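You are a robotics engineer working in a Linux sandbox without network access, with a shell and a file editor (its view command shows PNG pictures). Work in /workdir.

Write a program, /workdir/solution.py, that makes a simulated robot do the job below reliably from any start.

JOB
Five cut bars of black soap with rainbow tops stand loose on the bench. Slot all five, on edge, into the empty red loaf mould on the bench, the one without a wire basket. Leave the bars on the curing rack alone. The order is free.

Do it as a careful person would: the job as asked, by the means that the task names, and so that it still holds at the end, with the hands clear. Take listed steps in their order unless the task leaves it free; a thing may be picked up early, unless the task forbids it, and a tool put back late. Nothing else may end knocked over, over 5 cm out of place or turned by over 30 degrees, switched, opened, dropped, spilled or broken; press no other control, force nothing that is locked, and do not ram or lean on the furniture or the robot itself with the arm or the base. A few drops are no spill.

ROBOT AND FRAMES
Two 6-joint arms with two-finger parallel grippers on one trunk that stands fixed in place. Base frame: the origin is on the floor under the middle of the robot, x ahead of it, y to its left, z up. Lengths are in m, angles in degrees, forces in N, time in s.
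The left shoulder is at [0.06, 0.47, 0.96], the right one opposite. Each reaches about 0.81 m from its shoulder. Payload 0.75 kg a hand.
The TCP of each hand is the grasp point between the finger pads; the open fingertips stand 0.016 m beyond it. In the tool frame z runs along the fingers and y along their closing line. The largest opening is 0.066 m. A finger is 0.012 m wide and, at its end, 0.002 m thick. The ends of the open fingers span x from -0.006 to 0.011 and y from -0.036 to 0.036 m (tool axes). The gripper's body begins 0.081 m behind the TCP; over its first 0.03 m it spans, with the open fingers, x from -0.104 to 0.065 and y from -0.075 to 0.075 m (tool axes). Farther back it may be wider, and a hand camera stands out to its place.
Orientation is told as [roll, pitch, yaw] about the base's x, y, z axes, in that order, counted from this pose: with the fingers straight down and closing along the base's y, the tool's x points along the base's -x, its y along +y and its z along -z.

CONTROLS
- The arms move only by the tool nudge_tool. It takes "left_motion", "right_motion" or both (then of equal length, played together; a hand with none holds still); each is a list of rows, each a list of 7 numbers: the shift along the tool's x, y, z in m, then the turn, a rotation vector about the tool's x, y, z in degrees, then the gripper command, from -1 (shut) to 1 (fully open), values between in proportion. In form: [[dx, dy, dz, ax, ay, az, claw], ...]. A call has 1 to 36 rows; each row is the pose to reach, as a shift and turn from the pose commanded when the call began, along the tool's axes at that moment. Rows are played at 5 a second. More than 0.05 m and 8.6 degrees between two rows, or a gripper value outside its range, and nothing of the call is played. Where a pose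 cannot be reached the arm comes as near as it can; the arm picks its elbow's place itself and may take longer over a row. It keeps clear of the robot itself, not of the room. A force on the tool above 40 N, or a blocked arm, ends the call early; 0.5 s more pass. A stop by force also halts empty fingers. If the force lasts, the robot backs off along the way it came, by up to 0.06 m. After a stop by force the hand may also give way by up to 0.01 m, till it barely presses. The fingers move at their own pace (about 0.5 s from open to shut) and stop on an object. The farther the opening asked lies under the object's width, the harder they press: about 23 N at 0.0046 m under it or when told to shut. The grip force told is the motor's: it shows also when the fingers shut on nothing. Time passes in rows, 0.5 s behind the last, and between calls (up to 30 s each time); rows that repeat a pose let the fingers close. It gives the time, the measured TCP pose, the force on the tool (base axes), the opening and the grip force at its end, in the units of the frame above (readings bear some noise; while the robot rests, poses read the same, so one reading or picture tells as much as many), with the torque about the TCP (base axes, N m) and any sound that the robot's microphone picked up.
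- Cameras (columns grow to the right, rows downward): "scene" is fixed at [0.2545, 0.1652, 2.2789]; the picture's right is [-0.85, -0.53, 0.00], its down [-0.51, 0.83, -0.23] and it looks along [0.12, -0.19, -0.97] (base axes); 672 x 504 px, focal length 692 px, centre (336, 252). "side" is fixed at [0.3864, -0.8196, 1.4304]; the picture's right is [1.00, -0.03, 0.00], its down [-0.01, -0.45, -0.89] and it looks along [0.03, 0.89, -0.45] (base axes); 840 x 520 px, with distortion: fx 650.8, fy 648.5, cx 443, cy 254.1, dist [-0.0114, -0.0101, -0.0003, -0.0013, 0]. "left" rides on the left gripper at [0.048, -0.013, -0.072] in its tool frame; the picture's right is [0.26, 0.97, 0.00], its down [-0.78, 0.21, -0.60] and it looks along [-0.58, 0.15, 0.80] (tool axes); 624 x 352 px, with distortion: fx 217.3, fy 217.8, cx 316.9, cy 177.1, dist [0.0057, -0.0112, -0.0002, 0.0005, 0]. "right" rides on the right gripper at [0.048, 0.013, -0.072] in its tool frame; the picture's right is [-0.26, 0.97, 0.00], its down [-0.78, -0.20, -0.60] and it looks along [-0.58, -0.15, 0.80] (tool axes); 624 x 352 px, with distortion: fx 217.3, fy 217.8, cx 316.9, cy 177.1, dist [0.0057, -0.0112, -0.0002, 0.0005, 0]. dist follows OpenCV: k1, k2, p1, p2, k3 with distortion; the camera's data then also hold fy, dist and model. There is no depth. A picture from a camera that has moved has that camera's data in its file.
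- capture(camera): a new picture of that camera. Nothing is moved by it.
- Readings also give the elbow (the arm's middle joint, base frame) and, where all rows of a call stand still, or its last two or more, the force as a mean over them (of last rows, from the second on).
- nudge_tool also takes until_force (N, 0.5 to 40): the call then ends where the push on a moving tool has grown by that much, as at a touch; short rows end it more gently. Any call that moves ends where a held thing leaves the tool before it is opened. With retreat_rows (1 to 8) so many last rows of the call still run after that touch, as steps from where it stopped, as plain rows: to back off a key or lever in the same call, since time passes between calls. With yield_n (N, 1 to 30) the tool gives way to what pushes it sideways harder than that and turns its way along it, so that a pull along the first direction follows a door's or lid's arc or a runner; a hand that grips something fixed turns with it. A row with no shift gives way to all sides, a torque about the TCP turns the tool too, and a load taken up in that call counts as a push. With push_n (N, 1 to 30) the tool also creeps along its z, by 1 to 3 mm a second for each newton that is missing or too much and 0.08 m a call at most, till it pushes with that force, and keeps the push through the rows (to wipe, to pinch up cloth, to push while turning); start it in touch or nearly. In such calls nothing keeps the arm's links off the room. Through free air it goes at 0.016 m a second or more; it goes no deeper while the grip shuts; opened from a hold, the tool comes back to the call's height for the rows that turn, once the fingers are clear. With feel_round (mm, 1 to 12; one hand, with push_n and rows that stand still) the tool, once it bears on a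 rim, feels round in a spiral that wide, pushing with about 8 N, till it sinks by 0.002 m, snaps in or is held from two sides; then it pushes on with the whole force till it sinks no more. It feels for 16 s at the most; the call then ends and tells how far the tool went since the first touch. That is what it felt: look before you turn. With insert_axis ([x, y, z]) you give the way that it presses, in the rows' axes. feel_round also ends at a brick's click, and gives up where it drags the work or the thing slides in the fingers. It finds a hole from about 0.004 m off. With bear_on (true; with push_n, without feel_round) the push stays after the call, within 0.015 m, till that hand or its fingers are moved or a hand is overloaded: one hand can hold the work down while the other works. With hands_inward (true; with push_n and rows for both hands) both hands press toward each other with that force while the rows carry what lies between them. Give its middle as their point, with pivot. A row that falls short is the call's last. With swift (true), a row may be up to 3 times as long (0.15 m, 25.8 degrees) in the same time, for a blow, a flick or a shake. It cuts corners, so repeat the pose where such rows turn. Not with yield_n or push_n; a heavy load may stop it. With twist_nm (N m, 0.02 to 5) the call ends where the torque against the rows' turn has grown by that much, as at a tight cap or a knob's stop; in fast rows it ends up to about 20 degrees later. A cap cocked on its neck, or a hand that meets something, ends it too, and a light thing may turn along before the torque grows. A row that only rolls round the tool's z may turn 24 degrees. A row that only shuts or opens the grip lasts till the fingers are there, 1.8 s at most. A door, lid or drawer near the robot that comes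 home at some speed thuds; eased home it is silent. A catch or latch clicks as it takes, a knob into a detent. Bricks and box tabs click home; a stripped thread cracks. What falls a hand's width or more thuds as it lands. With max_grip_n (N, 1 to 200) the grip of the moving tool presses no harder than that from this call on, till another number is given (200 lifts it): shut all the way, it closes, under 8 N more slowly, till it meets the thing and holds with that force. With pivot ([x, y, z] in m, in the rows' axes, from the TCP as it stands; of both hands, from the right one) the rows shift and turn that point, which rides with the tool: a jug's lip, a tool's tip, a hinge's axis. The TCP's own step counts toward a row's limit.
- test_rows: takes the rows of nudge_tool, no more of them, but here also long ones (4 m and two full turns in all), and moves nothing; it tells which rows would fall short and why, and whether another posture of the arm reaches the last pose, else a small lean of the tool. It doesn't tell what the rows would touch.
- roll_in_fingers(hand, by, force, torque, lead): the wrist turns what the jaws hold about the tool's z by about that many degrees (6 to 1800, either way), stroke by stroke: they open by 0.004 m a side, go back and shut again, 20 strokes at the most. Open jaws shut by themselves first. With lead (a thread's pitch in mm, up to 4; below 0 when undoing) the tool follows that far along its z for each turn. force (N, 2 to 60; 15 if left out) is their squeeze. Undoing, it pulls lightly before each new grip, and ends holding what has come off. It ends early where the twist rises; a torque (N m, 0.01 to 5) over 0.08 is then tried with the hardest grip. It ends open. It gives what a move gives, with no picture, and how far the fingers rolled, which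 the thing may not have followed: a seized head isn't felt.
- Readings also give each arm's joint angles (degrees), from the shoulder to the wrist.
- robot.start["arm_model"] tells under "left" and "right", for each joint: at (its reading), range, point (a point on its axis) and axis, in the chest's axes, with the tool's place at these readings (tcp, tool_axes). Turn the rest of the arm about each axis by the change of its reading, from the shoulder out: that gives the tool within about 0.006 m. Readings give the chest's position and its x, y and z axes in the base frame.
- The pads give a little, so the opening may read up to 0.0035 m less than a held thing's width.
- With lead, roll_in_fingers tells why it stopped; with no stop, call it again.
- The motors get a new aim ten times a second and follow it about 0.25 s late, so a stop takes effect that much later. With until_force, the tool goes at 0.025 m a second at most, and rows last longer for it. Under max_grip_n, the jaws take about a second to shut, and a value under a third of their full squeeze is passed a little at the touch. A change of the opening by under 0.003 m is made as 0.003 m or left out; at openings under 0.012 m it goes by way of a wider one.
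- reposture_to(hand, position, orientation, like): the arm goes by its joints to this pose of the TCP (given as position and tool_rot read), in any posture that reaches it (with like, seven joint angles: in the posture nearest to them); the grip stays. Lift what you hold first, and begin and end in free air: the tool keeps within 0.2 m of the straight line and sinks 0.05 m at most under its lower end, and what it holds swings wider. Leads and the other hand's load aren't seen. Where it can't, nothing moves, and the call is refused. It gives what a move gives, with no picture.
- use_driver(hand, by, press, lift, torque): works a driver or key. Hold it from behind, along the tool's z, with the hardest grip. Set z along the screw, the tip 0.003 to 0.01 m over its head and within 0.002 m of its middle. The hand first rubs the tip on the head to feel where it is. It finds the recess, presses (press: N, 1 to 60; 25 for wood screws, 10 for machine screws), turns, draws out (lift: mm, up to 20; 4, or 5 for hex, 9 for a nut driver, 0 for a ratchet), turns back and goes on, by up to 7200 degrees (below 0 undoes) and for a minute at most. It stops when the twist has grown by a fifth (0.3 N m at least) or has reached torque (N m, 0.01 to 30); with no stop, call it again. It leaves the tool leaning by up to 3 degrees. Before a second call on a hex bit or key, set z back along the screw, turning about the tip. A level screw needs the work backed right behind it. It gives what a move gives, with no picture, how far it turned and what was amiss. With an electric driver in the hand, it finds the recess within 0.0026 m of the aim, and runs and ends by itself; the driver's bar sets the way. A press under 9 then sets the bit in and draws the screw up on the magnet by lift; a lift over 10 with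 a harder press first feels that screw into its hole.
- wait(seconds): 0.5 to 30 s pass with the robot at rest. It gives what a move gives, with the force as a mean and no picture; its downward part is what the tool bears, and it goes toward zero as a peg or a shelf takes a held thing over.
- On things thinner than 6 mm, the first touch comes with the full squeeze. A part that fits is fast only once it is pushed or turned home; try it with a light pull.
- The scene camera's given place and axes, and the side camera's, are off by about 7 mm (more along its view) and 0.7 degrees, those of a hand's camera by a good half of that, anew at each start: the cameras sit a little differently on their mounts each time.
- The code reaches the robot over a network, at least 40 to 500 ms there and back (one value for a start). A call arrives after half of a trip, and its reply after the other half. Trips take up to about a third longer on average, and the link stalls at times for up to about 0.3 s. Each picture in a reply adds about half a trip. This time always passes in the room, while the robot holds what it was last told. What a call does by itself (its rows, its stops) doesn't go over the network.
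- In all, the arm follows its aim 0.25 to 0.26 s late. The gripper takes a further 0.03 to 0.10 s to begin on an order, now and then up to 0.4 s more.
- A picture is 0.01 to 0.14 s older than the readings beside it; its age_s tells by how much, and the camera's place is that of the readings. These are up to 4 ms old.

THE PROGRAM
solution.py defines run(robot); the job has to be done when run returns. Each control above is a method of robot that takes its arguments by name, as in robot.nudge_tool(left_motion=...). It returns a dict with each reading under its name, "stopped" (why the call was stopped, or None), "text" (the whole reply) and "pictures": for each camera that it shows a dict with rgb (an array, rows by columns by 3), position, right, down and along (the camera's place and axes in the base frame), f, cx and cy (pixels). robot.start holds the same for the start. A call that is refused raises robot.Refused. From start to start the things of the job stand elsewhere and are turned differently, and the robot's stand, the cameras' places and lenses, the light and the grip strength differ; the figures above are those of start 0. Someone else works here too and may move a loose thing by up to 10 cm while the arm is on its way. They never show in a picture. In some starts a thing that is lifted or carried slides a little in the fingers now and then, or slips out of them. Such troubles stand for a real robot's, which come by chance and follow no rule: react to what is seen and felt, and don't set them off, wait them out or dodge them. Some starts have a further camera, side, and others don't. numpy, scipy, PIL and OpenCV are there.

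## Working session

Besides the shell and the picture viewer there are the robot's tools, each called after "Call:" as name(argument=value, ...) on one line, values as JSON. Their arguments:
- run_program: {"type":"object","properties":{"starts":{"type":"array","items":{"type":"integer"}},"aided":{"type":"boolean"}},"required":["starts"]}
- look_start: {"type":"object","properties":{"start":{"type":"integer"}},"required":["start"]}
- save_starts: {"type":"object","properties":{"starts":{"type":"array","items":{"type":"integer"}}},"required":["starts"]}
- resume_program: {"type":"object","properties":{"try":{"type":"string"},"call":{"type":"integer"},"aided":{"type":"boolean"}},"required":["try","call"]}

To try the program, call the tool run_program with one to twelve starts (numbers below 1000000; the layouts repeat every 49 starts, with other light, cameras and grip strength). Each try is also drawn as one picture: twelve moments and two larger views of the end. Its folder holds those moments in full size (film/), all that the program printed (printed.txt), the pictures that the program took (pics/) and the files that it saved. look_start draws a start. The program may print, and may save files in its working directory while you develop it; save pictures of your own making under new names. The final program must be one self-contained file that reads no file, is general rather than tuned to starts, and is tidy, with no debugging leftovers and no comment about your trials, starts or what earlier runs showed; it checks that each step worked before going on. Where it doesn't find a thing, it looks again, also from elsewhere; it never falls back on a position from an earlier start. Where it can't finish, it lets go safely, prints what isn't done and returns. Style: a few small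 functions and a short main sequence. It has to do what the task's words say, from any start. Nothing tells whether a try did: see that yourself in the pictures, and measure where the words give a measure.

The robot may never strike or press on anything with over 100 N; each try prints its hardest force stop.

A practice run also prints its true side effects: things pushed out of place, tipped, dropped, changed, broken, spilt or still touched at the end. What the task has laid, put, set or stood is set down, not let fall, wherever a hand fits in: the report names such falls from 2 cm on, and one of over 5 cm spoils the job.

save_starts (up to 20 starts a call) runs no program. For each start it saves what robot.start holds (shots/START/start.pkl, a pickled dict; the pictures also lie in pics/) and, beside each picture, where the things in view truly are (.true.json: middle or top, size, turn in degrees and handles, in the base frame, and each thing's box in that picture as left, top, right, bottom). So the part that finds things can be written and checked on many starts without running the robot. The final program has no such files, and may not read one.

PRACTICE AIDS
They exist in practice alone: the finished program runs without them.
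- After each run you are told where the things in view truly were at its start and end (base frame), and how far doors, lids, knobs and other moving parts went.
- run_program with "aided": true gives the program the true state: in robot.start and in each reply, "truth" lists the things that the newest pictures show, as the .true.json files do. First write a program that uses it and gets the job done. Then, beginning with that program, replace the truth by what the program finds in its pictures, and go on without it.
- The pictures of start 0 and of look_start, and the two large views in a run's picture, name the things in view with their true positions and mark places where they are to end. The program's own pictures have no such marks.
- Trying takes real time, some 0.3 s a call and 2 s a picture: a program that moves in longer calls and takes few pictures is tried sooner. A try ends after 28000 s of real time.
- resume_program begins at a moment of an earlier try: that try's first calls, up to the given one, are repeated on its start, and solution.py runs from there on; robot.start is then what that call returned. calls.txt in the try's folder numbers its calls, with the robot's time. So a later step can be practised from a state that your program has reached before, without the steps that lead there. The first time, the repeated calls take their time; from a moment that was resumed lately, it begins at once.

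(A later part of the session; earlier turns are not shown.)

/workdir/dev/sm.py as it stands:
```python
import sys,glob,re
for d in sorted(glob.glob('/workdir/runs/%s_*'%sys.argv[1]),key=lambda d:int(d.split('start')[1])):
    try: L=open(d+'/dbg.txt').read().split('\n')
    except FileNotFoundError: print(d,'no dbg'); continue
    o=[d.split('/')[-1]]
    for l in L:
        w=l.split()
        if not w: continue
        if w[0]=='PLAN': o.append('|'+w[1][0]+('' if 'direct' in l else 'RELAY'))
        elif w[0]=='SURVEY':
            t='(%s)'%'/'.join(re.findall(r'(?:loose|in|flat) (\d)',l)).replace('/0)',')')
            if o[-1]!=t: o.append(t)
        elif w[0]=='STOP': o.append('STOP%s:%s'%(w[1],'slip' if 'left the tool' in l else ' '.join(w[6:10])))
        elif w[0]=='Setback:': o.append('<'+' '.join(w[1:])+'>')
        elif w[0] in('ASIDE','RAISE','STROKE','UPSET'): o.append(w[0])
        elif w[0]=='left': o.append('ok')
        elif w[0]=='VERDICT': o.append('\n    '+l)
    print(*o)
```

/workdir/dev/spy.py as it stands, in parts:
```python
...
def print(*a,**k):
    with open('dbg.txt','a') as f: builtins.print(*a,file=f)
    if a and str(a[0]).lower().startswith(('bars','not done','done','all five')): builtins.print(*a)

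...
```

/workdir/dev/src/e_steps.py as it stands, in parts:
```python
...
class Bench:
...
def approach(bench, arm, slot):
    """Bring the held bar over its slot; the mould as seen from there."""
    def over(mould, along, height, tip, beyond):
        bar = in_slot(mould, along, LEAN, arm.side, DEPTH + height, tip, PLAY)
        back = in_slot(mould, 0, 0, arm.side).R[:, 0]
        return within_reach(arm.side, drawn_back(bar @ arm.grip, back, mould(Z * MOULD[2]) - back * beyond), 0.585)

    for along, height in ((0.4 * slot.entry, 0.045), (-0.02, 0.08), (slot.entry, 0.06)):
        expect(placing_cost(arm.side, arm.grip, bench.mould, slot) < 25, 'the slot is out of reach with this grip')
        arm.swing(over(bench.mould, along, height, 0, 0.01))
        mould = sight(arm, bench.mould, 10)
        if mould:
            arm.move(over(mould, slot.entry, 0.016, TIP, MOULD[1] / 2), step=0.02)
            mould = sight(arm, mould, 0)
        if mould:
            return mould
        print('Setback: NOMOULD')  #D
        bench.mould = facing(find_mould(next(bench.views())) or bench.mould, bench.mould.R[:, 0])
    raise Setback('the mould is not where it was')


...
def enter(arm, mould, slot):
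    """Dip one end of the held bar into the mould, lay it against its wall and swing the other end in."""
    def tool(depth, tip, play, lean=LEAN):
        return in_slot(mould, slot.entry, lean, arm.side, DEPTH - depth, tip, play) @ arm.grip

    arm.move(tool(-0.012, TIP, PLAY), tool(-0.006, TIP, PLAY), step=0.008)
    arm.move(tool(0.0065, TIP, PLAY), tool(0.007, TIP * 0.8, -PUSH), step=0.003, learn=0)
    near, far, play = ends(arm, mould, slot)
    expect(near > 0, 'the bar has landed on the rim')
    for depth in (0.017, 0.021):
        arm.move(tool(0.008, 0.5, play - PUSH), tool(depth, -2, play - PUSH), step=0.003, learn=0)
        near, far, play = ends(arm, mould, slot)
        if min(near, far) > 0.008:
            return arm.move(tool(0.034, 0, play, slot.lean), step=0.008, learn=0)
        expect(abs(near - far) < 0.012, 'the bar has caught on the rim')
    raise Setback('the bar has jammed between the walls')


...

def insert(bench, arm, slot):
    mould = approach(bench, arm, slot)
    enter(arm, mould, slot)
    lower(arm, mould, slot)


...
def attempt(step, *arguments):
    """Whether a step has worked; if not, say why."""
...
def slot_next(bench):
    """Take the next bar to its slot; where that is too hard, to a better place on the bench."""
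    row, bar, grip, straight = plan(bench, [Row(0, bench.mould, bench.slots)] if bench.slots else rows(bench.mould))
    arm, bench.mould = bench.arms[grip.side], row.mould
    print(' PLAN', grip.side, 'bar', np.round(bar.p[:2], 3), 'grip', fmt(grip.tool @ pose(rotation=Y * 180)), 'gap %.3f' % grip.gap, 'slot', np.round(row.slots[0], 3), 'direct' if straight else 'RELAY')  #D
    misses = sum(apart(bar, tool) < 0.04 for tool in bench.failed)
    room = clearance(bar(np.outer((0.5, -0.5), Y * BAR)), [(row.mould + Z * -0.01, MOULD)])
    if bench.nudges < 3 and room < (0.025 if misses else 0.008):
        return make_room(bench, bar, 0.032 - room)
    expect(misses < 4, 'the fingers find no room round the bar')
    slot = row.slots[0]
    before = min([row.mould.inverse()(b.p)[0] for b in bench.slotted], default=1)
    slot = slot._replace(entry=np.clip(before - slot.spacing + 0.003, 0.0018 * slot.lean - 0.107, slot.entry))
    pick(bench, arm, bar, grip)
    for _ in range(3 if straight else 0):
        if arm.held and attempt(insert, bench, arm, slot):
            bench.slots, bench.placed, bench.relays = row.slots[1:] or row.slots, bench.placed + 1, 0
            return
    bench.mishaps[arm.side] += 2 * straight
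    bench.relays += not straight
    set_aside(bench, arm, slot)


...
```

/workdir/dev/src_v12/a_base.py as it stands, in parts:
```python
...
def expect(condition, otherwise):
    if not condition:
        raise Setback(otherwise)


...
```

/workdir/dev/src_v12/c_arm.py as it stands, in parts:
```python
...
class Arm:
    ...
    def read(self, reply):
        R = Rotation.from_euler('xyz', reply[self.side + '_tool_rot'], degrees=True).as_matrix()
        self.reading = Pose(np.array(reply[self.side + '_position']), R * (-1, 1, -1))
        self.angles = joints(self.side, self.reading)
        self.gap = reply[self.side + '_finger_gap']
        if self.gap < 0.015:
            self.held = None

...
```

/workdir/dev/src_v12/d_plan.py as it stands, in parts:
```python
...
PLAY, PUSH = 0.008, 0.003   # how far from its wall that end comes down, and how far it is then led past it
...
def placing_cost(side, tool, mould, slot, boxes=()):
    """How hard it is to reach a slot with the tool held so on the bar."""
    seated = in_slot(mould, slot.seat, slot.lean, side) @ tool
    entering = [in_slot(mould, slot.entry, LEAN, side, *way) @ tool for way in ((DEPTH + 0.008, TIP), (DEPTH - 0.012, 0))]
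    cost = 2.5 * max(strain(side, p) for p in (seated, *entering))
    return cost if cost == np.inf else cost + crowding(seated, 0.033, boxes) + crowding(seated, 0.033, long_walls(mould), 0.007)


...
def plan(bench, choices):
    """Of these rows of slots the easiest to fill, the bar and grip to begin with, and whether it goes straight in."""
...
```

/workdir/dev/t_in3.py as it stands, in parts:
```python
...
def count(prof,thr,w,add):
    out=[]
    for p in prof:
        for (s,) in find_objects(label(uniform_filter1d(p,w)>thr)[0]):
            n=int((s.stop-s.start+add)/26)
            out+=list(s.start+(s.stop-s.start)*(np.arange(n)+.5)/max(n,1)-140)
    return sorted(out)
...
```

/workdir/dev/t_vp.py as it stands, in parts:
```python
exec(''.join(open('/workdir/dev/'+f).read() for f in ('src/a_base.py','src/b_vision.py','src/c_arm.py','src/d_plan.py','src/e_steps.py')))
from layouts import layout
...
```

View /tmp/m.png

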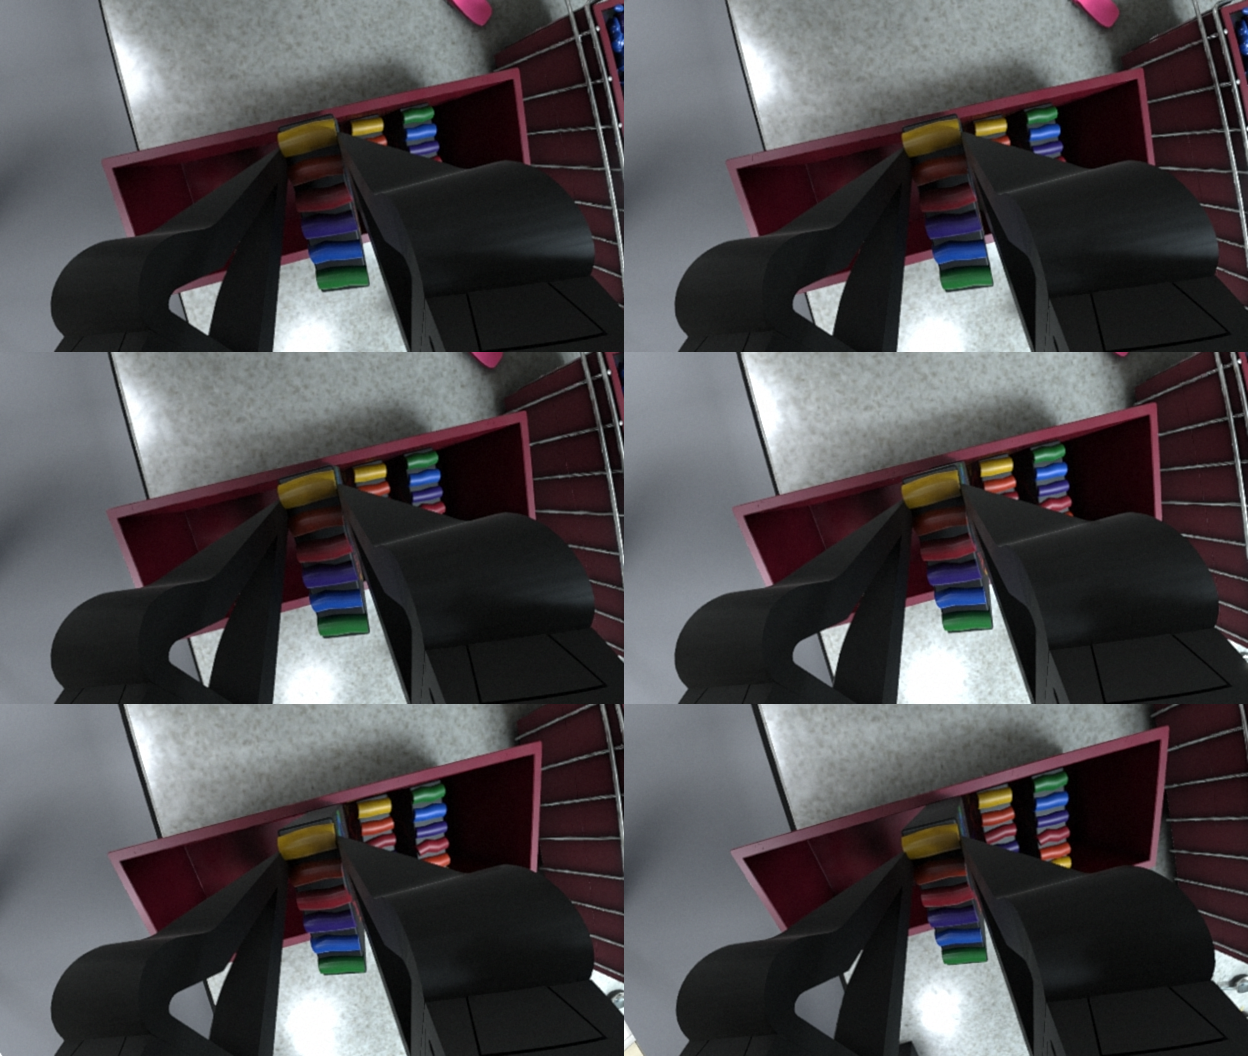

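```bash
cd /workdir; python3 - <<'E'
import glob,numpy as np
S={}
for r in ('053','054','055'):
  for f in sorted(glob.glob('/workdir/runs/%s_*/dbg.txt'%r)):
    L=open(f).read().split('\n'); n=0
    for i,l in enumerate(L):
        w=l.split()
        if w and w[0]=='PLAN': n+=1;k=0
        if w and w[0]=='TRIAL':
            k+=1;a=[float(x) for x in w[3:]]
            s=S.setdefault((r,w[1]),np.zeros((2,2),int)); s[int(k>3)]+=(min(a[3:5])<10,1)
            if r=='055' and min(a[3:5])<10: print(f.split('/')[3][9:],n,k,*w[1:])
for k in sorted(S): print(k,S[k].tolist())
E
grep -h VERDICT runs/04[4-8]_*/dbg.txt | sed 's/.*mould moved//' | python3 -c "
import sys,re,numpy as np
D=[np.hypot(*[float(x) for x in re.findall(r'-?\d+\.',l)[:2]]) for l in sys.stdin if '[' in l]
print(len(D),np.sort(D).round())"
```

```text
1021 3 5 G right 3.9 -11.7 2.3 -4.1 21.6 -13.9 14.9
1025 6 3 G left 7.1 -9.8 1.2 -1.2 19.6 -9.9 10.5
1025 7 3 H right 10.0 -6.7 0.4 24.7 -5.8 9.5 -25.2
1045 3 2 G right 6.0 -10.6 -0.4 0.3 19.2 -10.6 8.9
114 1 4 H left 5.7 -8.1 -2.2 13.5 8.1 -1.9 -4.9
114 1 5 G left 11.8 -2.4 -2.1 12.0 7.0 -2.3 -4.7
114 3 4 G right 7.2 -8.8 0.3 -0.2 22.0 -9.8 11.6
114 5 4 J right 7.1 -9.8 1.0 -2.3 21.0 -12.4 12.1
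114 6 4 G right 12.7 -1.9 -1.2 25.7 -7.3 9.1 -25.6
123 2 2 G right 12.3 -8.5 1.7 17.1 -6.5 9.1 -22.6
123 6 5 G left 7.7 -6.5 -2.7 12.4 9.6 -3.8 -3.6
123 6 6 H left 13.9 -3.9 -2.1 19.1 -1.7 -1.1 -18.6
151 1 3 H left 6.6 -9.5 -1.1 3.6 19.2 -9.1 7.5
151 3 5 J right 4.1 -13.5 0.7 12.2 5.5 1.7 -7.3
153 2 5 G left 7.2 -7.3 0.4 26.2 0.5 5.3 -19.5
153 8 2 H right 10.4 -4.5 -0.4 21.1 -7.1 6.6 -21.8
171 2 3 J right 8.7 -6.0 -1.6 23.9 3.7 2.6 -16.1
171 5 1 H right 7.7 -8.4 -0.2 10.7 7.6 2.3 -3.7
180 3 4 G right 10.5 -9.0 -0.0 11.1 6.3 0.3 -8.7
180 3 5 J right 6.2 -8.8 0.6 -5.3 20.0 -12.3 14.7
180 4 3 H left 9.9 -7.1 -0.7 27.7 2.3 2.2 -20.9
180 6 6 H right -15.1 6.6 -32.2 -15.1 6.6 -32.2 24.8
184 3 4 G right 7.8 -10.3 0.6 -2.3 19.0 -13.3 9.5
184 4 6 G right 8.9 -7.9 0.6 22.5 3.6 3.0 -16.1
('053', 'A') [[11, 39], [6, 23]]
('053', 'B') [[6, 39], [2, 25]]
('053', 'C') [[12, 34], [5, 23]]
('054', 'B') [[8, 32], [16, 47]]
('054', 'D') [[6, 36], [6, 41]]
('054', 'E') [[3, 37], [3, 41]]
('054', 'G') [[3, 40], [0, 41]]
('055', 'G') [[3, 47], [9, 36]]
('055', 'H') [[5, 47], [3, 34]]
('055', 'J') [[1, 44], [3, 35]]
51 [ 0.  0.  0.  0.  1.  1.  1.  1.  1.  1.  1.  1.  1.  1.  1.  1.  1.  1.
  1.  1.  1.  1.  1.  1.  1.  1.  1.  2.  2.  2.  2.  2.  2.  2.  3.  3.
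  3.  3.  3.  3.  3.  4.  4.  4.  6.  8.  9. 11. 12. 14. 14.]
```

```bash
cd /workdir/dev; python3 - <<'E'
def sub(f,a,b):
    s=open('src/'+f).read(); assert s.count(a)==1,(f,a,s.count(a)); open('src/'+f,'w').write(s.replace(a,b))
f='e_steps.py'
sub(f,"tool(0.008, 0.5, play - PUSH)","tool(0.0075, 2, play - PUSH)")
sub(f,'''    for _ in range(3 if straight else 0):
        if arm.held and attempt(insert, bench, arm, slot):
''','''    for most in (25, 10, 10) if straight else ():
        if arm.held and attempt(insert, bench, arm, slot, most):
''')
sub(f,'''        expect(placing_cost(arm.side, arm.grip, bench.mould, slot) < 25, 'the slot is out of reach with this grip')
''','')
sub(f,'''def insert(bench, arm, slot):
    mould = approach(bench, arm, slot)
    enter(arm, mould, slot)
''','''def insert(bench, arm, slot, most):
    """Put the held bar into its slot, unless it has turned in the fingers so that this costs too much."""
    def check_reach():
        expect(placing_cost(arm.side, arm.grip, bench.mould, slot) < most, 'the slot is out of reach with this grip')

    check_reach()
    mould = approach(bench, arm, slot)
    check_reach()
    enter(arm, mould, slot)
''')
sub(f,'''    row, bar, grip, straight = plan(''','''    expect(sum(bench.mishaps.values()) < 12, 'the bars do not go into the mould')
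    row, bar, grip, straight = plan(''')
sub(f,'''    expect(sum(bench.mishaps.values()) < 12,''','''    expect(sum(bench.mishaps.values()) < 14,''')
sub(f,'''    check_reach()
    enter(arm''','''    print('   COST %.1f' % placing_cost(arm.side, arm.grip, bench.mould, slot))  #D
    check_reach()
    enter(arm''')
E
grep -n "x_hook" ~/.bash_history st.sh 2>/dev/null; ./exp.sh x_hook.py "MODES='M'; AT=5"; cat st.sh
```

```text
#!/bin/bash
grep -h '^STATE' /workdir/runs/$1/dbg.txt | tail -1 | sed 's/^STATE [0-9]* /STATE=/'
```

Call:
run_program(starts=[1021,151,171,180,1025,1041,184,153], aided=true)

```text
start 1021: the program ran to its end; ended at 493 s after 232 calls; force stops 0; side effects: none; picture: runs/056_start1021/film.png
truly, at the start (base frame, m): bar of rainbow soap middle [0.423, 0.043, 0.936], turned -158.0 degrees; spare mould top [0.435, -0.05, 0.906], turned 0.0 degrees; bar of rainbow soap middle [0.379, -0.144, 0.936], turned 20.0 degrees; bar of rainbow soap middle [0.408, 0.165, 0.936], turned 50.0 degrees; bar of rainbow soap middle [0.428, -0.319, 0.936], turned 106.0 degrees; bar of rainbow soap middle [0.549, -0.221, 0.936], turned -34.0 degrees; empty loaf mould middle [0.435, -0.05, 0.947], turned 0.0 degrees; pink spatula spoon middle [0.612, 0.208, 0.904], turned -47.0 degrees
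truly, at the end (base frame, m): bar of rainbow soap middle [0.338, -0.051, 0.942], turned -91.0 degrees; spare mould top [0.435, -0.052, 0.906], turned 0.0 degrees; bar of rainbow soap middle [0.388, -0.052, 0.942], turned 89.0 degrees; bar of rainbow soap middle [0.498, -0.052, 0.942], turned 90.0 degrees; bar of rainbow soap middle [0.425, -0.052, 0.942], turned -90.0 degrees; bar of rainbow soap middle [0.461, -0.052, 0.942], turned 90.0 degrees; lid middle [0.35, -1.055, 1.106], turned -110.0 degrees; soap trimming middle [0.423, -0.874, 0.906], turned -18.0 degrees; soap trimming middle [0.453, -0.831, 0.904], turned -65.0 degrees; washing-up liquid middle [0.35, -1.055, 1.006], turned -110.0 degrees; soap trimming middle [0.451, -0.917, 0.904], turned 29.0 degrees; soap trimming middle [0.418, -0.963, 0.905], turned 76.0 degrees
truly, parts that move: top left drawer unit drawer slides from 0 (shut) to 475 (open) mm: 0 at the start, 0 to 0 on the way, 0 at the end; kitchen scale tare button slides from 0 (shut) to 2 (open) mm: -0 at the start, -0 to -0 on the way, -0 at the end; dial turns from 0 (shut) to 355 (open) degrees: 0 at the start, 0 to 0 on the way, 0 at the end; top right drawer unit drawer slides from 0 (shut) to 475 (open) mm: 0 at the start, 0 to 0 on the way, 0 at the end; microwave door turns from 0 (shut) to 100 (open) degrees: 0 at the start, 0 to 0 on the way, 0 at the end
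All five bars are on edge in the mould.

start 151: the program ran to its end; ended at 889 s after 386 calls; force stops 0; side effects: none; picture: runs/056_start151/film.png
truly, at the start (base frame, m): bar of rainbow soap middle [0.247, 0.268, 0.936], turned 127.0 degrees; spare mould top [0.414, 0.039, 0.906], turned 0.0 degrees; bar of rainbow soap middle [0.364, -0.122, 0.936], turned -107.0 degrees; bar of rainbow soap middle [0.386, 0.184, 0.936], turned 130.0 degrees; bar of rainbow soap middle [0.281, -0.291, 0.936], turned 98.0 degrees; bar of rainbow soap middle [0.518, -0.129, 0.936], turned 53.0 degrees; empty loaf mould middle [0.414, 0.039, 0.947], turned 0.0 degrees; pink spatula spoon middle [0.562, 0.258, 0.904], turned -47.0 degrees; kitchen scale tare button middle [0.574, 0.37, 0.919], slid to -0.0 (shut 0.0, open 0.002)
truly, at the end (base frame, m): bar of rainbow soap middle [0.446, 0.052, 0.942], turned -96.0 degrees; bar of rainbow soap middle [0.404, 0.056, 0.942], turned -96.0 degrees; bar of rainbow soap middle [0.487, 0.048, 0.942], turned 84.0 degrees; bar of rainbow soap middle [0.326, -0.053, 0.913], turned 173.0 degrees; bar of rainbow soap middle [0.363, 0.06, 0.942], turned 84.0 degrees; washing-up liquid middle [0.3, -1.005, 1.006], turned -110.0 degrees; batch card middle [0.305, 0.995, 0.9], turned 0.0 degrees; stick blender middle [0.57, 0.71, 1.07], turned -90.0 degrees; rubber stamp middle [0.44, 0.995, 0.939], turned -90.0 degrees
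truly, parts that move: kitchen scale tare button slides from 0 (shut) to 2 (open) mm: -0 at the start, -0 to -0 on the way, -0 at the end; top left drawer unit drawer slides from 0 (shut) to 475 (open) mm: 0 at the start, 0 to 0 on the way, 0 at the end; microwave door turns from 0 (shut) to 100 (open) degrees: 0 at the start, 0 to 0 on the way, 0 at the end; key of the stick blender slides from 0 (shut) to 3 (open) mm: -0 at the start, -0 to -0 on the way, -0 at the end; dial turns from 0 (shut) to 355 (open) degrees: 0 at the start, 0 to 0 on the way, 0 at the end
Not done: 1 of the bars not seen on edge in the mould.

start 171: the program ran to its end; ended at 423 s after 214 calls; force stops 0; side effects: none; picture: runs/056_start171/film.png
truly, at the start (base frame, m): bar of rainbow soap middle [0.319, 0.28, 0.936], turned 143.0 degrees; spare mould top [0.357, 0.01, 0.906], turned -6.0 degrees; bar of rainbow soap middle [0.254, -0.149, 0.936], turned -17.0 degrees; bar of rainbow soap middle [0.326, 0.133, 0.936], turned 39.0 degrees; bar of rainbow soap middle [0.317, -0.269, 0.936], turned -105.0 degrees; bar of rainbow soap middle [0.562, -0.201, 0.936], turned 106.0 degrees; empty loaf mould middle [0.357, 0.01, 0.947], turned -6.0 degrees; pink spatula spoon middle [0.562, 0.258, 0.904], turned -47.0 degrees; cup of green batter middle [0.67, -0.325, 0.95], turned -80.0 degrees
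truly, at the end (base frame, m): bar of rainbow soap middle [0.313, 0.014, 0.942], turned -96.0 degrees; spare mould top [0.358, 0.01, 0.906], turned -6.0 degrees; bar of rainbow soap middle [0.361, 0.01, 0.942], turned -96.0 degrees; bar of rainbow soap middle [0.263, 0.02, 0.942], turned 84.0 degrees; bar of rainbow soap middle [0.407, 0.005, 0.942], turned -96.0 degrees; bar of rainbow soap middle [0.449, 0.0, 0.942], turned 84.0 degrees; soap trimming middle [0.373, -0.824, 0.906], turned -18.0 degrees; soap trimming middle [0.402, -0.781, 0.904], turned -65.0 degrees; batch card middle [0.305, 0.995, 0.9], turned 0.0 degrees; stick blender middle [0.57, 0.71, 1.07], turned -90.0 degrees; rubber stamp middle [0.44, 0.995, 0.939], turned -90.0 degrees
truly, parts that move: dial turns from 0 (shut) to 355 (open) degrees: 0 at the start, 0 to 0 on the way, 0 at the end; top left drawer unit drawer slides from 0 (shut) to 475 (open) mm: 0 at the start, 0 to 0 on the way, 0 at the end; top right drawer unit drawer slides from 0 (shut) to 475 (open) mm: 0 at the start, 0 to 0 on the way, 0 at the end; kitchen scale tare button slides from 0 (shut) to 2 (open) mm: -0 at the start, -0 to -0 on the way, -0 at the end; key of the stick blender slides from 0 (shut) to 3 (open) mm: -0 at the start, -0 to -0 on the way, -0 at the end; microwave door turns from 0 (shut) to 100 (open) degrees: 0 at the start, 0 to 0 on the way, 0 at the end
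All five bars are on edge in the mould.

start 180: the program ran to its end; ended at 422 s after 211 calls; force stops 0; side effects: none; picture: runs/056_start180/film.png
truly, at the start (base frame, m): bar of rainbow soap middle [0.344, 0.277, 0.936], turned -51.0 degrees; spare mould top [0.386, -0.044, 0.906], turned -179.0 degrees; bar of rainbow soap middle [0.258, -0.18, 0.936], turned -142.0 degrees; bar of rainbow soap middle [0.461, 0.112, 0.936], turned 115.0 degrees; bar of rainbow soap middle [0.354, -0.279, 0.936], turned -111.0 degrees; bar of rainbow soap middle [0.469, -0.186, 0.936], turned 147.0 degrees; empty loaf mould middle [0.386, -0.044, 0.947], turned -179.0 degrees; pink spatula spoon middle [0.562, 0.258, 0.904], turned -47.0 degrees
truly, at the end (base frame, m): bar of rainbow soap middle [0.341, -0.046, 0.942], turned 90.0 degrees; spare mould top [0.386, -0.045, 0.906], turned -179.0 degrees; bar of rainbow soap middle [0.461, -0.044, 0.942], turned -89.0 degrees; bar of rainbow soap middle [0.291, -0.046, 0.942], turned 90.0 degrees; bar of rainbow soap middle [0.422, -0.045, 0.942], turned -89.0 degrees; bar of rainbow soap middle [0.382, -0.045, 0.942], turned -89.0 degrees; soap trimming middle [0.373, -0.824, 0.906], turned -18.0 degrees; washing-up liquid middle [0.3, -1.005, 1.006], turned -110.0 degrees; soap trimming middle [0.403, -0.781, 0.904], turned -65.0 degrees; soap trimming middle [0.368, -0.913, 0.905], turned 76.0 degrees; soap trimming middle [0.401, -0.867, 0.904], turned 29.0 degrees; batch card middle [0.305, 0.995, 0.9], turned 0.0 degrees; key of the stick blender middle [0.545, 0.71, 1.208], slid to -0.0 (shut 0.0, open 0.003); stick blender middle [0.57, 0.71, 1.07], turned -90.0 degrees; rubber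 stamp middle [0.44, 0.995, 0.939], turned -90.0 degrees; sponge middle [0.555, -0.74, 0.916]
truly, parts that move: key of the stick blender slides from 0 (shut) to 3 (open) mm: -0 at the start, -0 to -0 on the way, -0 at the end; dial turns from 0 (shut) to 355 (open) degrees: 0 at the start, 0 to 0 on the way, 0 at the end; kitchen scale tare button slides from 0 (shut) to 2 (open) mm: -0 at the start, -0 to -0 on the way, -0 at the end; microwave door turns from 0 (shut) to 100 (open) degrees: 0 at the start, 0 to 0 on the way, 0 at the end; top right drawer unit drawer slides from 0 (shut) to 475 (open) mm: 0 at the start, 0 to 0 on the way, 0 at the end
All five bars are on edge in the mould.

start 1025: the program ran to its end; ended at 564 s after 255 calls; force stops 0; side effects: none; picture: runs/056_start1025/film.png
truly, at the start (base frame, m): bar of rainbow soap middle [0.263, 0.252, 0.936], turned -158.0 degrees; spare mould top [0.417, -0.024, 0.906], turned -7.0 degrees; bar of rainbow soap middle [0.306, -0.173, 0.936], turned -105.0 degrees; bar of rainbow soap middle [0.428, 0.188, 0.936], turned 124.0 degrees; bar of rainbow soap middle [0.41, -0.127, 0.936], turned -175.0 degrees; bar of rainbow soap middle [0.492, -0.209, 0.936], turned -38.0 degrees; empty loaf mould middle [0.417, -0.024, 0.947], turned -7.0 degrees; pink spatula spoon middle [0.562, 0.208, 0.904], turned -47.0 degrees; kitchen scale tare button middle [0.574, 0.32, 0.919], slid to -0.0 (shut 0.0, open 0.002)
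truly, at the end (base frame, m): bar of rainbow soap middle [0.361, -0.044, 0.942], turned 90.0 degrees; spare mould top [0.409, -0.044, 0.906], turned 0.0 degrees; bar of rainbow soap middle [0.474, -0.045, 0.942], turned -90.0 degrees; bar of rainbow soap middle [0.313, -0.044, 0.942], turned 89.0 degrees; bar of rainbow soap middle [0.435, -0.044, 0.942], turned -90.0 degrees; bar of rainbow soap middle [0.398, -0.044, 0.942], turned 90.0 degrees; batch card middle [0.305, 0.945, 0.9], turned 0.0 degrees; rubber stamp middle [0.44, 0.945, 0.939], turned -90.0 degrees; key of the stick blender middle [0.545, 0.66, 1.208], slid to -0.0 (shut 0.0, open 0.003); stick blender middle [0.57, 0.66, 1.07], turned -90.0 degrees
truly, parts that move: kitchen scale tare button slides from 0 (shut) to 2 (open) mm: -0 at the start, -0 to -0 on the way, -0 at the end; key of the stick blender slides from 0 (shut) to 3 (open) mm: -0 at the start, -0 to -0 on the way, -0 at the end; dial turns from 0 (shut) to 355 (open) degrees: 0 at the start, 0 to 0 on the way, 0 at the end; microwave door turns from 0 (shut) to 100 (open) degrees: 0 at the start, 0 to 0 on the way, 0 at the end; trigger of the thermometer slides from 0 (shut) to 5 (open) mm: -0 at the start, -0 to -0 on the way, -0 at the end; hot plate stir dial turns from 0 (shut) to 180 (open) degrees: 0 at the start, 0 to 0 on the way, 0 at the end
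All five bars are on edge in the mould.

start 1041: the program ran to its end; ended at 432 s after 220 calls; force stops 0; side effects: none; picture: runs/056_start1041/film.png
truly, at the start (base frame, m): bar of rainbow soap middle [0.313, 0.348, 0.936], turned -4.0 degrees; spare mould top [0.4, 0.061, 0.906], turned -4.0 degrees; bar of rainbow soap middle [0.337, -0.084, 0.936], turned 167.0 degrees; bar of rainbow soap middle [0.271, 0.264, 0.936], turned -52.0 degrees; bar of rainbow soap middle [0.349, -0.266, 0.936], turned 64.0 degrees; bar of rainbow soap middle [0.464, -0.06, 0.936], turned 55.0 degrees; empty loaf mould middle [0.4, 0.061, 0.947], turned -4.0 degrees; pink spatula spoon middle [0.562, 0.308, 0.904], turned -47.0 degrees
truly, at the end (base frame, m): bar of rainbow soap middle [0.495, 0.058, 0.942], turned 88.0 degrees; spare mould top [0.401, 0.062, 0.906], turned -2.0 degrees; bar of rainbow soap middle [0.402, 0.062, 0.942], turned -92.0 degrees; bar of rainbow soap middle [0.449, 0.06, 0.942], turned 88.0 degrees; bar of rainbow soap middle [0.306, 0.066, 0.942], turned -92.0 degrees; bar of rainbow soap middle [0.356, 0.063, 0.942], turned 88.0 degrees; soap trimming middle [0.373, -0.774, 0.906], turned -18.0 degrees; soap trimming middle [0.403, -0.731, 0.904], turned -65.0 degrees; batch card middle [0.305, 1.045, 0.9], turned 0.0 degrees; key of the stick blender middle [0.545, 0.76, 1.208], slid to -0.0 (shut 0.0, open 0.003); stick blender middle [0.57, 0.76, 1.07], turned -90.0 degrees; rubber stamp middle [0.44, 1.045, 0.939], turned -90.0 degrees; sponge middle [0.555, -0.69, 0.916]
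truly, parts that move: key of the stick blender slides from 0 (shut) to 3 (open) mm: -0 at the start, -0 to -0 on the way, -0 at the end; dial turns from 0 (shut) to 355 (open) degrees: 0 at the start, 0 to 0 on the way, 0 at the end; kitchen scale tare button slides from 0 (shut) to 2 (open) mm: -0 at the start, -0 to -0 on the way, -0 at the end; microwave door turns from 0 (shut) to 100 (open) degrees: 0 at the start, 0 to 0 on the way, 0 at the end; top left drawer unit drawer slides from 0 (shut) to 475 (open) mm: 0 at the start, 0 to 0 on the way, 0 at the end
All five bars are on edge in the mould.

start 184: the program ran to its end; ended at 507 s after 227 calls; force stops 0; side effects: none; picture: runs/056_start184/film.png
truly, at the start (base frame, m): bar of rainbow soap middle [0.411, 0.236, 0.936], turned -143.0 degrees; spare mould top [0.35, 0.052, 0.906], turned -177.0 degrees; bar of rainbow soap middle [0.356, -0.176, 0.936], turned 46.0 degrees; bar of rainbow soap middle [0.353, 0.338, 0.936], turned -31.0 degrees; bar of rainbow soap middle [0.349, -0.093, 0.936], turned -178.0 degrees; bar of rainbow soap middle [0.523, -0.056, 0.936], turned -161.0 degrees; empty loaf mould middle [0.35, 0.052, 0.947], turned -177.0 degrees; pink spatula spoon middle [0.562, 0.358, 0.904], turned -47.0 degrees; wire basket middle [0.714, 0.102, 0.957], turned -79.0 degrees; rainbow soap loaf middle [0.715, 0.1, 0.952]; loaf mould middle [0.715, 0.1, 0.953], turned -79.0 degrees
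truly, at the end (base frame, m): bar of rainbow soap middle [0.445, 0.061, 0.942], turned 94.0 degrees; spare mould top [0.351, 0.054, 0.906], turned -176.0 degrees; bar of rainbow soap middle [0.257, 0.046, 0.942], turned -85.0 degrees; bar of rainbow soap middle [0.397, 0.057, 0.942], turned 94.0 degrees; bar of rainbow soap middle [0.35, 0.053, 0.942], turned -86.0 degrees; bar of rainbow soap middle [0.303, 0.05, 0.942], turned -86.0 degrees; lid middle [0.3, -0.905, 1.106], turned -110.0 degrees; washing-up liquid middle [0.3, -0.905, 1.006], turned -110.0 degrees; soap trimming middle [0.373, -0.724, 0.906], turned -18.0 degrees; soap trimming middle [0.368, -0.813, 0.905], turned 76.0 degrees; soap trimming middle [0.401, -0.767, 0.904], turned 29.0 degrees; soap trimming middle [0.403, -0.681, 0.904], turned -65.0 degrees
truly, parts that move: kitchen scale tare button slides from 0 (shut) to 2 (open) mm: -0 at the start, -0 to -0 on the way, -0 at the end; microwave door turns from 0 (shut) to 100 (open) degrees: 0 at the start, 0 to 0 on the way, 0 at the end; microwave power dial turns from 0 (shut) to 180 (open) degrees: 180 at the start, 180 to 180 on the way, 180 at the end; top left drawer unit drawer slides from 0 (shut) to 475 (open) mm: 0 at the start, 0 to 0 on the way, 0 at the end; dial turns from 0 (shut) to 355 (open) degrees: 0 at the start, 0 to 0 on the way, 0 at the end
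All five bars are on edge in the mould.

start 153: the program ran to its end; ended at 608 s after 302 calls; force stops 0; side effects: none; picture: runs/056_start153/film.png
truly, at the start (base frame, m): bar of rainbow soap middle [0.314, 0.175, 0.936], turned -67.0 degrees; spare mould top [0.407, 0.027, 0.906], turned 177.0 degrees; bar of rainbow soap middle [0.304, -0.145, 0.936], turned 123.0 degrees; bar of rainbow soap middle [0.34, 0.265, 0.936], turned 25.0 degrees; bar of rainbow soap middle [0.314, -0.259, 0.936], turned -13.0 degrees; bar of rainbow soap middle [0.394, -0.119, 0.936], turned -83.0 degrees; empty loaf mould middle [0.407, 0.027, 0.947], turned 177.0 degrees; pink spatula spoon middle [0.562, 0.258, 0.904], turned -47.0 degrees; kitchen scale tare button middle [0.574, 0.37, 0.919], slid to -0.0 (shut 0.0, open 0.002)
truly, at the end (base frame, m): bar of rainbow soap middle [0.417, 0.094, 0.936], turned -4.0 degrees; bar of rainbow soap middle [0.396, 0.028, 0.942], turned 87.0 degrees; bar of rainbow soap middle [0.448, 0.025, 0.942], turned 87.0 degrees; bar of rainbow soap middle [0.422, 0.027, 0.942], turned -93.0 degrees; bar of rainbow soap middle [0.362, 0.03, 0.942], turned -93.0 degrees; lid middle [0.3, -1.005, 1.106], turned -110.0 degrees; soap trimming middle [0.373, -0.824, 0.906], turned -18.0 degrees; washing-up liquid middle [0.3, -1.005, 1.006], turned -110.0 degrees; soap trimming middle [0.402, -0.781, 0.904], turned -65.0 degrees; soap trimming middle [0.401, -0.867, 0.904], turned 29.0 degrees; batch card middle [0.305, 0.995, 0.9], turned 0.0 degrees; sponge middle [0.555, -0.74, 0.916]
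truly, parts that move: kitchen scale tare button slides from 0 (shut) to 2 (open) mm: -0 at the start, -0 to -0 on the way, -0 at the end; microwave door turns from 0 (shut) to 100 (open) degrees: 0 at the start, 0 to 0 on the way, 0 at the end; top right drawer unit drawer slides from 0 (shut) to 475 (open) mm: 0 at the start, 0 to 0 on the way, 0 at the end; key of the stick blender slides from 0 (shut) to 3 (open) mm: -0 at the start, -0 to -0 on the way, -0 at the end; dial turns from 0 (shut) to 355 (open) degrees: 0 at the start, 0 to 0 on the way, 0 at the end
Not done: 1 of the bars not seen on edge in the mould.
```

```bash
cd /workdir; python3 dev/sm.py 056 | cut -c1-1200; for s in 151 153; do echo; grep -E "SURVEY|PLAN|STROKE|Setback|UPSET|down \[|raising|hover" runs/056_start$s/dbg.txt | cut -c1-170 | uniq | head -60; done; grep -h COST runs/056_*/dbg.txt | awk '{printf "%s ",$2}'
```

```text
056_start151 (5/0/0) UPSET (5/0/0) STROKE (5/0/0) |l ok (4/1/0) |l ok (3/2/0) |r ok (2/3/0) |r ok (1/4/0) |r STROKE (1/4/0) |r STOP213:slip <the bar has slipped out> (1/4/0) |r <the bar is not where it was> (1/4/0) |r <the bar is not where it was> (1/4/0) |r <the bar is not where it was> (1/4/0) |r <the bar is not where it was> (1/4/0) |r <the fingers find no room round the bar> (1/4/0) |r <the fingers find no room round the bar> (1/4/0) |r <the fingers find no room round the bar> (1/4/0) 
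    VERDICT OUT[0.326, -0.053, 0.913]/90 in-47/0/0 in-5/0/0 in36/0/0 in77/0/0 mould moved [-4. 17.] -6.0
056_start153 (5/0/0) UPSET (5/0/0) STROKE (5/0/0) |l ok (4/1/0) |r STOP104:slip <the bar has slipped out> (4/1/0) |l STROKE (4/1/0) |l STROKE (4/1/0) |l STROKE (4/1/0) |l <the fingers do not get down round the bar> (4/1/0) |l <the fingers do not get down round the bar> (4/1/0) |r ok (3/2/0) |r ok (2/3/0) |r ok (1/4/0) |l <the fingers do not get down round the bar> (1/4/0) |l <the fingers do not get down round the bar> (1/4/0) |l <the fingers find no room round the bar> (1/4/0) |l <the fingers find no room round the bar> (1/4/0) |l <the fingers find no room round the bar> (1/4/0) |l <the fingers find no room round the bar> (1/4/0) |l <the fingers find no room round the bar> (1/4/0) |l <the fingers find no room round the bar> (1/4/0) 
    VERDICT OUT[0.417, 0.094, 0.936]/0 in-14/0/0 in-41/0/0 in11/0/0 in45/0/0 mould moved [0. 0.] 0.0
056_start171 (5/0/0) UPSET (5/0/0) <no hand reaches there> (5/0/0) |r ok (4/1/0) |r ok (3/2/0) |r ok (2/3/0) |l ok (1/4/0) |l ok (0/5/0) 
    VERDICT in-45/0/0 in-95/0/0 in2/0/0 in49/0/0 in91/0/0 mould moved [1. 0.] 0.0
056_start180 (5/0/0) <no place> ASIDE (5/0/0) |r ok (4/1/0) |r ok (3/2/0) |r ok (2/3/0) |l ok (1/4/0) |l ok (0/5/0) 
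    VERDICT in-35/0/0 in-75/0/0 in3/0/0 in45/0/0 in95/0/0 mould moved [ 0. -1.] 0.0
056_start184 (5/0/0) UPSET (5/0/0) <no hand reaches there> (5/0/0) |l ok (4/1/0) |l ok (3/2/0) |r ok (2/3/0) |r ok (1/4/0) |r ok (0/5/0) 
    VERDICT in-46/0/0 in-94/0/0 in1/0/0 in48/0/0 in94/0/0 mould moved [1. 2.] 1.0
056_start1021 (5/0/0) <no place> ASIDE (5/0/0) |r ok (4/1/0) |r ok (3/2/0) |r ok (2/3/0) |r ok (1/4/0) |l ok (0/5/0) 
    VERDICT in-10/0/0 in-46/0/0 in-96/0/0 in26/0/0 in63/0/0 mould moved [ 0. -2.] 0.0
056_start1025 (5/0/0) UPSET (5/0/0) STROKE (5/0/0) |r ok (4/1/0) |r ok (3/2/0) |r ok (2/3/0) |l STROKE (2/3/0) |l STOP188:slip <the bar has slipped out> (2/3/0) |l ok (1/4/0) |l ok (0/5/0) 
    VERDICT in-10/0/0 in-47/0/0 in-95/0/0 in26/0/0 in65/0/0 mould moved [ -8. -20.] 7.0
056_start1041 (5/0/0) UPSET (5/0/0) <no hand reaches there> (5/0/0) |l ok (4/1/0) |l ok (3/2/0) |r ok (2/3/0) |r ok (1/4/0) |r ok (0/5/0) 
    VERDICT in-45/0/0 in-95/0/0 in0/0/0 in48/0/0 in94/0/0 mould moved [1. 1.] 2.0

SURVEY call 8 loose 5 in 0 flat 0 at []
SURVEY call 27 loose 5 in 0 flat 0 at []
SURVEY call 30 loose 5 in 0 flat 0 at []
   hover [4.9 -0.5 3.3 | 0.0 0.0 1.6]
   down [ 0.2  0.3 -0.2]
UPSET M [ 0.277 -0.059  0.9  ]
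SURVEY call 52 loose 5 in 0 flat 0 at []
   STROKE right [ 0.276 -0.095  0.906] [0.    0.049 0.   ] 15.0
SURVEY call 62 loose 5 in 0 flat 0 at []
 PLAN left bar [0.38  0.183] grip [-16.0 0.0 60.0 | 0.0 39.0 0.0] gap 0.055 slot [ 0.076  0.076 10.     0.041] direct
   hover [-1.1 3.0 0.3 | 0.0 0.0 0.9]
   down [-0.5 -0.7  0.9]
SURVEY call 93 loose 4 in 1 flat 0 at [80]
 PLAN left bar [0.24  0.269] grip [-12.5 0.0 60.0 | 0.0 32.0 0.0] gap 0.055 slot [ 0.035  0.035 10.     0.041] direct
   hover [-4.4 -0.8 3.5 | 0.0 0.0 0.1]
   down [0.1 0.5 0.5]
SURVEY call 125 loose 3 in 2 flat 0 at [38 80]
 PLAN right bar [ 0.356 -0.126] grip [-16.0 0.0 60.0 | 0.0 39.0 0.0] gap 0.055 slot [-6.0e-03 -6.0e-03  1.0e+01  4.1e-02] direct
   hover [-2.6 -1.0 2.0 | 0.0 0.0 0.3]
   down [-0.1  0.2  0.7]
SURVEY call 157 loose 2 in 3 flat 0 at [-5 38 80]
 PLAN right bar [ 0.511 -0.133] grip [-12.5 0.0 60.0 | 0.0 32.0 0.0] gap 0.055 slot [-0.047 -0.047 10.     0.041] direct
   hover [1.8 4.2 2.6 | 0.0 0.0 -0.1]
   down [-0.7 -0.4  0.2]
SURVEY call 190 loose 1 in 4 flat 0 at [-46  -5  38  80]
 PLAN right bar [ 0.275 -0.035] grip [-13.5 -4.6 67.0 | 25.6 29.0 -5.1] gap 0.042 slot [-0.096 -0.096  3.     0.049] direct
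   STROKE right [ 0.275 -0.032  0.985] [-0.     0.045  0.   ] 0.1
SURVEY call 199 loose 1 in 4 flat 0 at [-47  -6  37  79]
 PLAN right bar [ 0.275 -0.034] grip [-16.0 0.6 60.0 | -7.7 38.9 -2.7] gap 0.044 slot [-0.096 -0.096  3.     0.049] direct
   hover [-3.8 -1.3 -0.2 | 0.0 0.0 1.4]
   down [-1.   0.1 -0.5]
Setback: the bar has slipped out
SURVEY call 234 loose 1 in 4 flat 0 at [-48  -6  37  79]
 PLAN right bar [ 0.29 -0.11] grip [-16.0 0.0 60.0 | 0.0 39.0 0.0] gap 0.055 slot [-0.096 -0.096  3.     0.049] direct
Setback: the bar is not where it was
SURVEY call 259 loose 1 in 4 flat 0 at [-48  -6  37  78]
 PLAN right bar [ 0.291 -0.111] grip [-16.0 0.0 60.0 | 0.0 39.0 0.0] gap 0.055 slot [-0.096 -0.096  3.     0.049] direct
Setback: the bar is not where it was
SURVEY call 282 loose 1 in 4 flat 0 at [-48  -6  37  78]
 PLAN right bar [ 0.291 -0.11 ] grip [-12.5 0.0 60.0 | 3.4 31.9 -11.7] gap 0.057 slot [-0.096 -0.096  3.     0.049] direct
Setback: the bar is not where it was
SURVEY call 306 loose 1 in 4 flat 0 at [-47  -6  37  79]
 PLAN right bar [ 0.29  -0.111] grip [-12.5 0.0 60.0 | 3.4 31.9 -11.7] gap 0.057 slot [-0.096 -0.096  3.     0.049] direct
Setback: the bar is not where it was
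SURVEY call 329 loose 1 in 4 flat 0 at [-48  -6  37  78]
 PLAN right bar [ 0.291 -0.111] grip [-12.5 0.0 60.0 | -3.4 31.9 11.7] gap 0.057 slot [-0.096 -0.096  3.     0.049] direct
Setback: the fingers find no room round the bar
SURVEY call 348 loose 1 in 4 flat 0 at [-48  -6  37  78]
 PLAN right bar [ 0.291 -0.109] grip [-12.5 0.0 60.0 | -3.4 31.9 11.7] gap 0.057 slot [-0.096 -0.096  3.     0.049] direct
Setback: the fingers find no room round the bar
SURVEY call 367 loose 1 in 4 flat 0 at [-48  -6  37  78]
 PLAN right bar [ 0.291 -0.11 ] grip [-12.5 0.0 60.0 | -3.4 31.9 11.7] gap 0.057 slot [-0.096 -0.096  3.     0.049] direct
Setback: the fingers find no room round the bar
SURVEY call 386 loose 1 in 4 flat 0 at [-48  -6  37  78]

SURVEY call 7 loose 5 in 0 flat 0 at []
SURVEY call 26 loose 5 in 0 flat 0 at []
SURVEY call 29 loose 5 in 0 flat 0 at []
   hover [0.8 0.1 2.5 | 0.0 0.0 -0.1]
   down [-1.  -0.2  1.4]
UPSET M [0.415 0.126 0.9  ]
SURVEY call 51 loose 5 in 0 flat 0 at []
   STROKE left [0.419 0.16  0.906] [-0.002 -0.05  -0.   ] 15.4
SURVEY call 62 loose 5 in 0 flat 0 at []
 PLAN left bar [0.334 0.268] grip [-9.0 0.0 60.0 | 0.0 25.0 0.0] gap 0.055 slot [-4.7e-02 -1.1e-02  1.4e+01  3.6e-02] direct
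   hover [0.7 -0.2 2.1 | 0.0 0.0 -0.1]
   down [ 1.3 -0.2 -0.5]
SURVEY call 93 loose 4 in 1 flat 0 at [-5]
 PLAN right bar [ 0.31  -0.257] grip [-12.5 0.0 60.0 | 0.0 32.0 0.0] gap 0.055 slot [-4.7e-02 -1.1e-02  1.4e+01  3.6e-02] direct
   hover [2.4 0.2 2.1 | 0.0 0.0 0.8]
   down [-0.2 -0.2  0.2]
Setback: the bar has slipped out
SURVEY call 109 loose 4 in 1 flat 0 at [-5]
 PLAN left bar [0.411 0.097] grip [-4.0 -4.7 67.0 | 22.9 11.8 2.4] gap 0.040 slot [-4.7e-02 -1.1e-02  1.4e+01  3.6e-02] direct
   STROKE left [0.411 0.097 0.985] [-0.002 -0.048  0.   ] 0.1
SURVEY call 118 loose 4 in 1 flat 0 at [-5]
 PLAN left bar [0.411 0.097] grip [-4.0 -4.7 67.0 | 22.9 11.8 2.4] gap 0.040 slot [-4.7e-02 -1.1e-02  1.4e+01  3.6e-02] direct
   STROKE left [0.411 0.097 0.985] [-0.002 -0.048  0.   ] 0.1
SURVEY call 127 loose 4 in 1 flat 0 at [-5]
 PLAN left bar [0.411 0.097] grip [-4.0 -4.7 67.0 | 22.9 11.8 2.4] gap 0.040 slot [-4.7e-02 -1.1e-02  1.4e+01  3.6e-02] direct
   STROKE left [0.411 0.096 0.985] [-0.002 -0.048  0.   ] 0.1
SURVEY call 136 loose 4 in 1 flat 0 at [-5]
 PLAN left bar [0.411 0.097] grip [-4.0 -4.7 67.0 | 22.9 11.8 2.4] gap 0.040 slot [-4.7e-02 -1.1e-02  1.4e+01  3.6e-02] direct
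   hover [0.1 -0.4 1.4 | 0.0 0.0 0.1]
   down [-0.7  0.7 14.9]
Setback: the fingers do not get down round the bar
SURVEY call 149 loose 4 in 1 flat 0 at [-5]
 PLAN left bar [0.411 0.097] grip [-4.0 4.7 67.0 | -22.9 11.8 -2.4] gap 0.040 slot [-4.7e-02 -1.1e-02  1.4e+01  3.6e-02] direct
   hover [2.0 0.2 -0.8 | 0.0 0.0 -0.9]
   down [ 3.4  1.8 33.1]
Setback: the fingers do not get down round the bar
SURVEY call 161 loose 4 in 1 flat 0 at [-5]
 PLAN right bar [ 0.29  -0.267] grip [-12.5 0.0 60.0 | 0.0 32.0 0.0] gap 0.055 slot [-4.7e-02 -1.1e-02  1.4e+01  3.6e-02] direct
   hover [2.3 0.5 2.4 | 0.0 0.0 0.7]
   down [ 0.6  0.1 -0.1]
SURVEY call 192 loose 3 in 2 flat 0 at [-9 19]
 PLAN right bar [ 0.3   -0.144] grip [-12.5 0.0 60.0 | 0.0 32.0 0.0] gap 0.055 slot [-4.7e-02 -1.1e-02  1.4e+01  3.6e-02] direct
   hover [0.1 0.1 2.3 | 0.0 0.0 1.3]
   down [-0.7 -0.5  0.1]
SURVEY call 227 loose 2 in 3 flat 0 at [-11  16  43]
 PLAN right bar [ 0.39  -0.119] grip [-12.5 0.0 60.0 | 0.0 32.0 0.0] gap 0.055 slot [-0.047 -0.047 14.     0.036] direct
   hover [-2.7 0.3 2.2 | 0.0 0.0 0.4]
   down [-0.9 -0.7  0.8]
SURVEY call 257 loose 1 in 4 flat 0 at [-46 -11  16  43]
 PLAN left bar [0.411 0.097] grip [-13.5 4.6 67.0 | -25.6 29.0 5.1] gap 0.042 slot [-0.096 -0.096  3.     0.049] direct
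   hover [1.8 -0.6 -2.3 | 0.0 0.0 -0.7]
   down [ 3.8  3.3 15.4]
Setback: the fingers do not get down round the bar
SURVEY call 271 loose 1 in 4 flat 0 at [-46 -11  16  43]
 PLAN left bar [0.411 0.097] grip [-13.5 -4.6 67.0 | 25.6 29.0 -5.1] gap 0.042 slot [-0.096 -0.096  3.     0.049] direct
   hover [0.1 -0.5 -0.3 | 0.0 0.0 0.3]
   down [-2.3  0.9 17.5]
Setback: the fingers do not get down round the bar
SURVEY call 284 loose 1 in 4 flat 0 at [-46 -11  16  43]
 PLAN left bar [0.411 0.097] grip [-4.0 -4.7 67.0 | 22.9 11.8 2.4] gap 0.040 slot [-0.096 -0.096  3.     0.049] direct
0.1 1.5 0.1 0.0 0.7 0.5 2.3 0.2 1.0 0.0 2.3 0.1 0.8 0.9 1.5 1.6 0.1 1.1 2.4 0.0 0.4 3.8 0.4 0.6 0.1 0.0 0.0 0.0 1.3 0.0 0.0 0.1 0.0 0.0 0.0 0.1 0.0 0.3 
```

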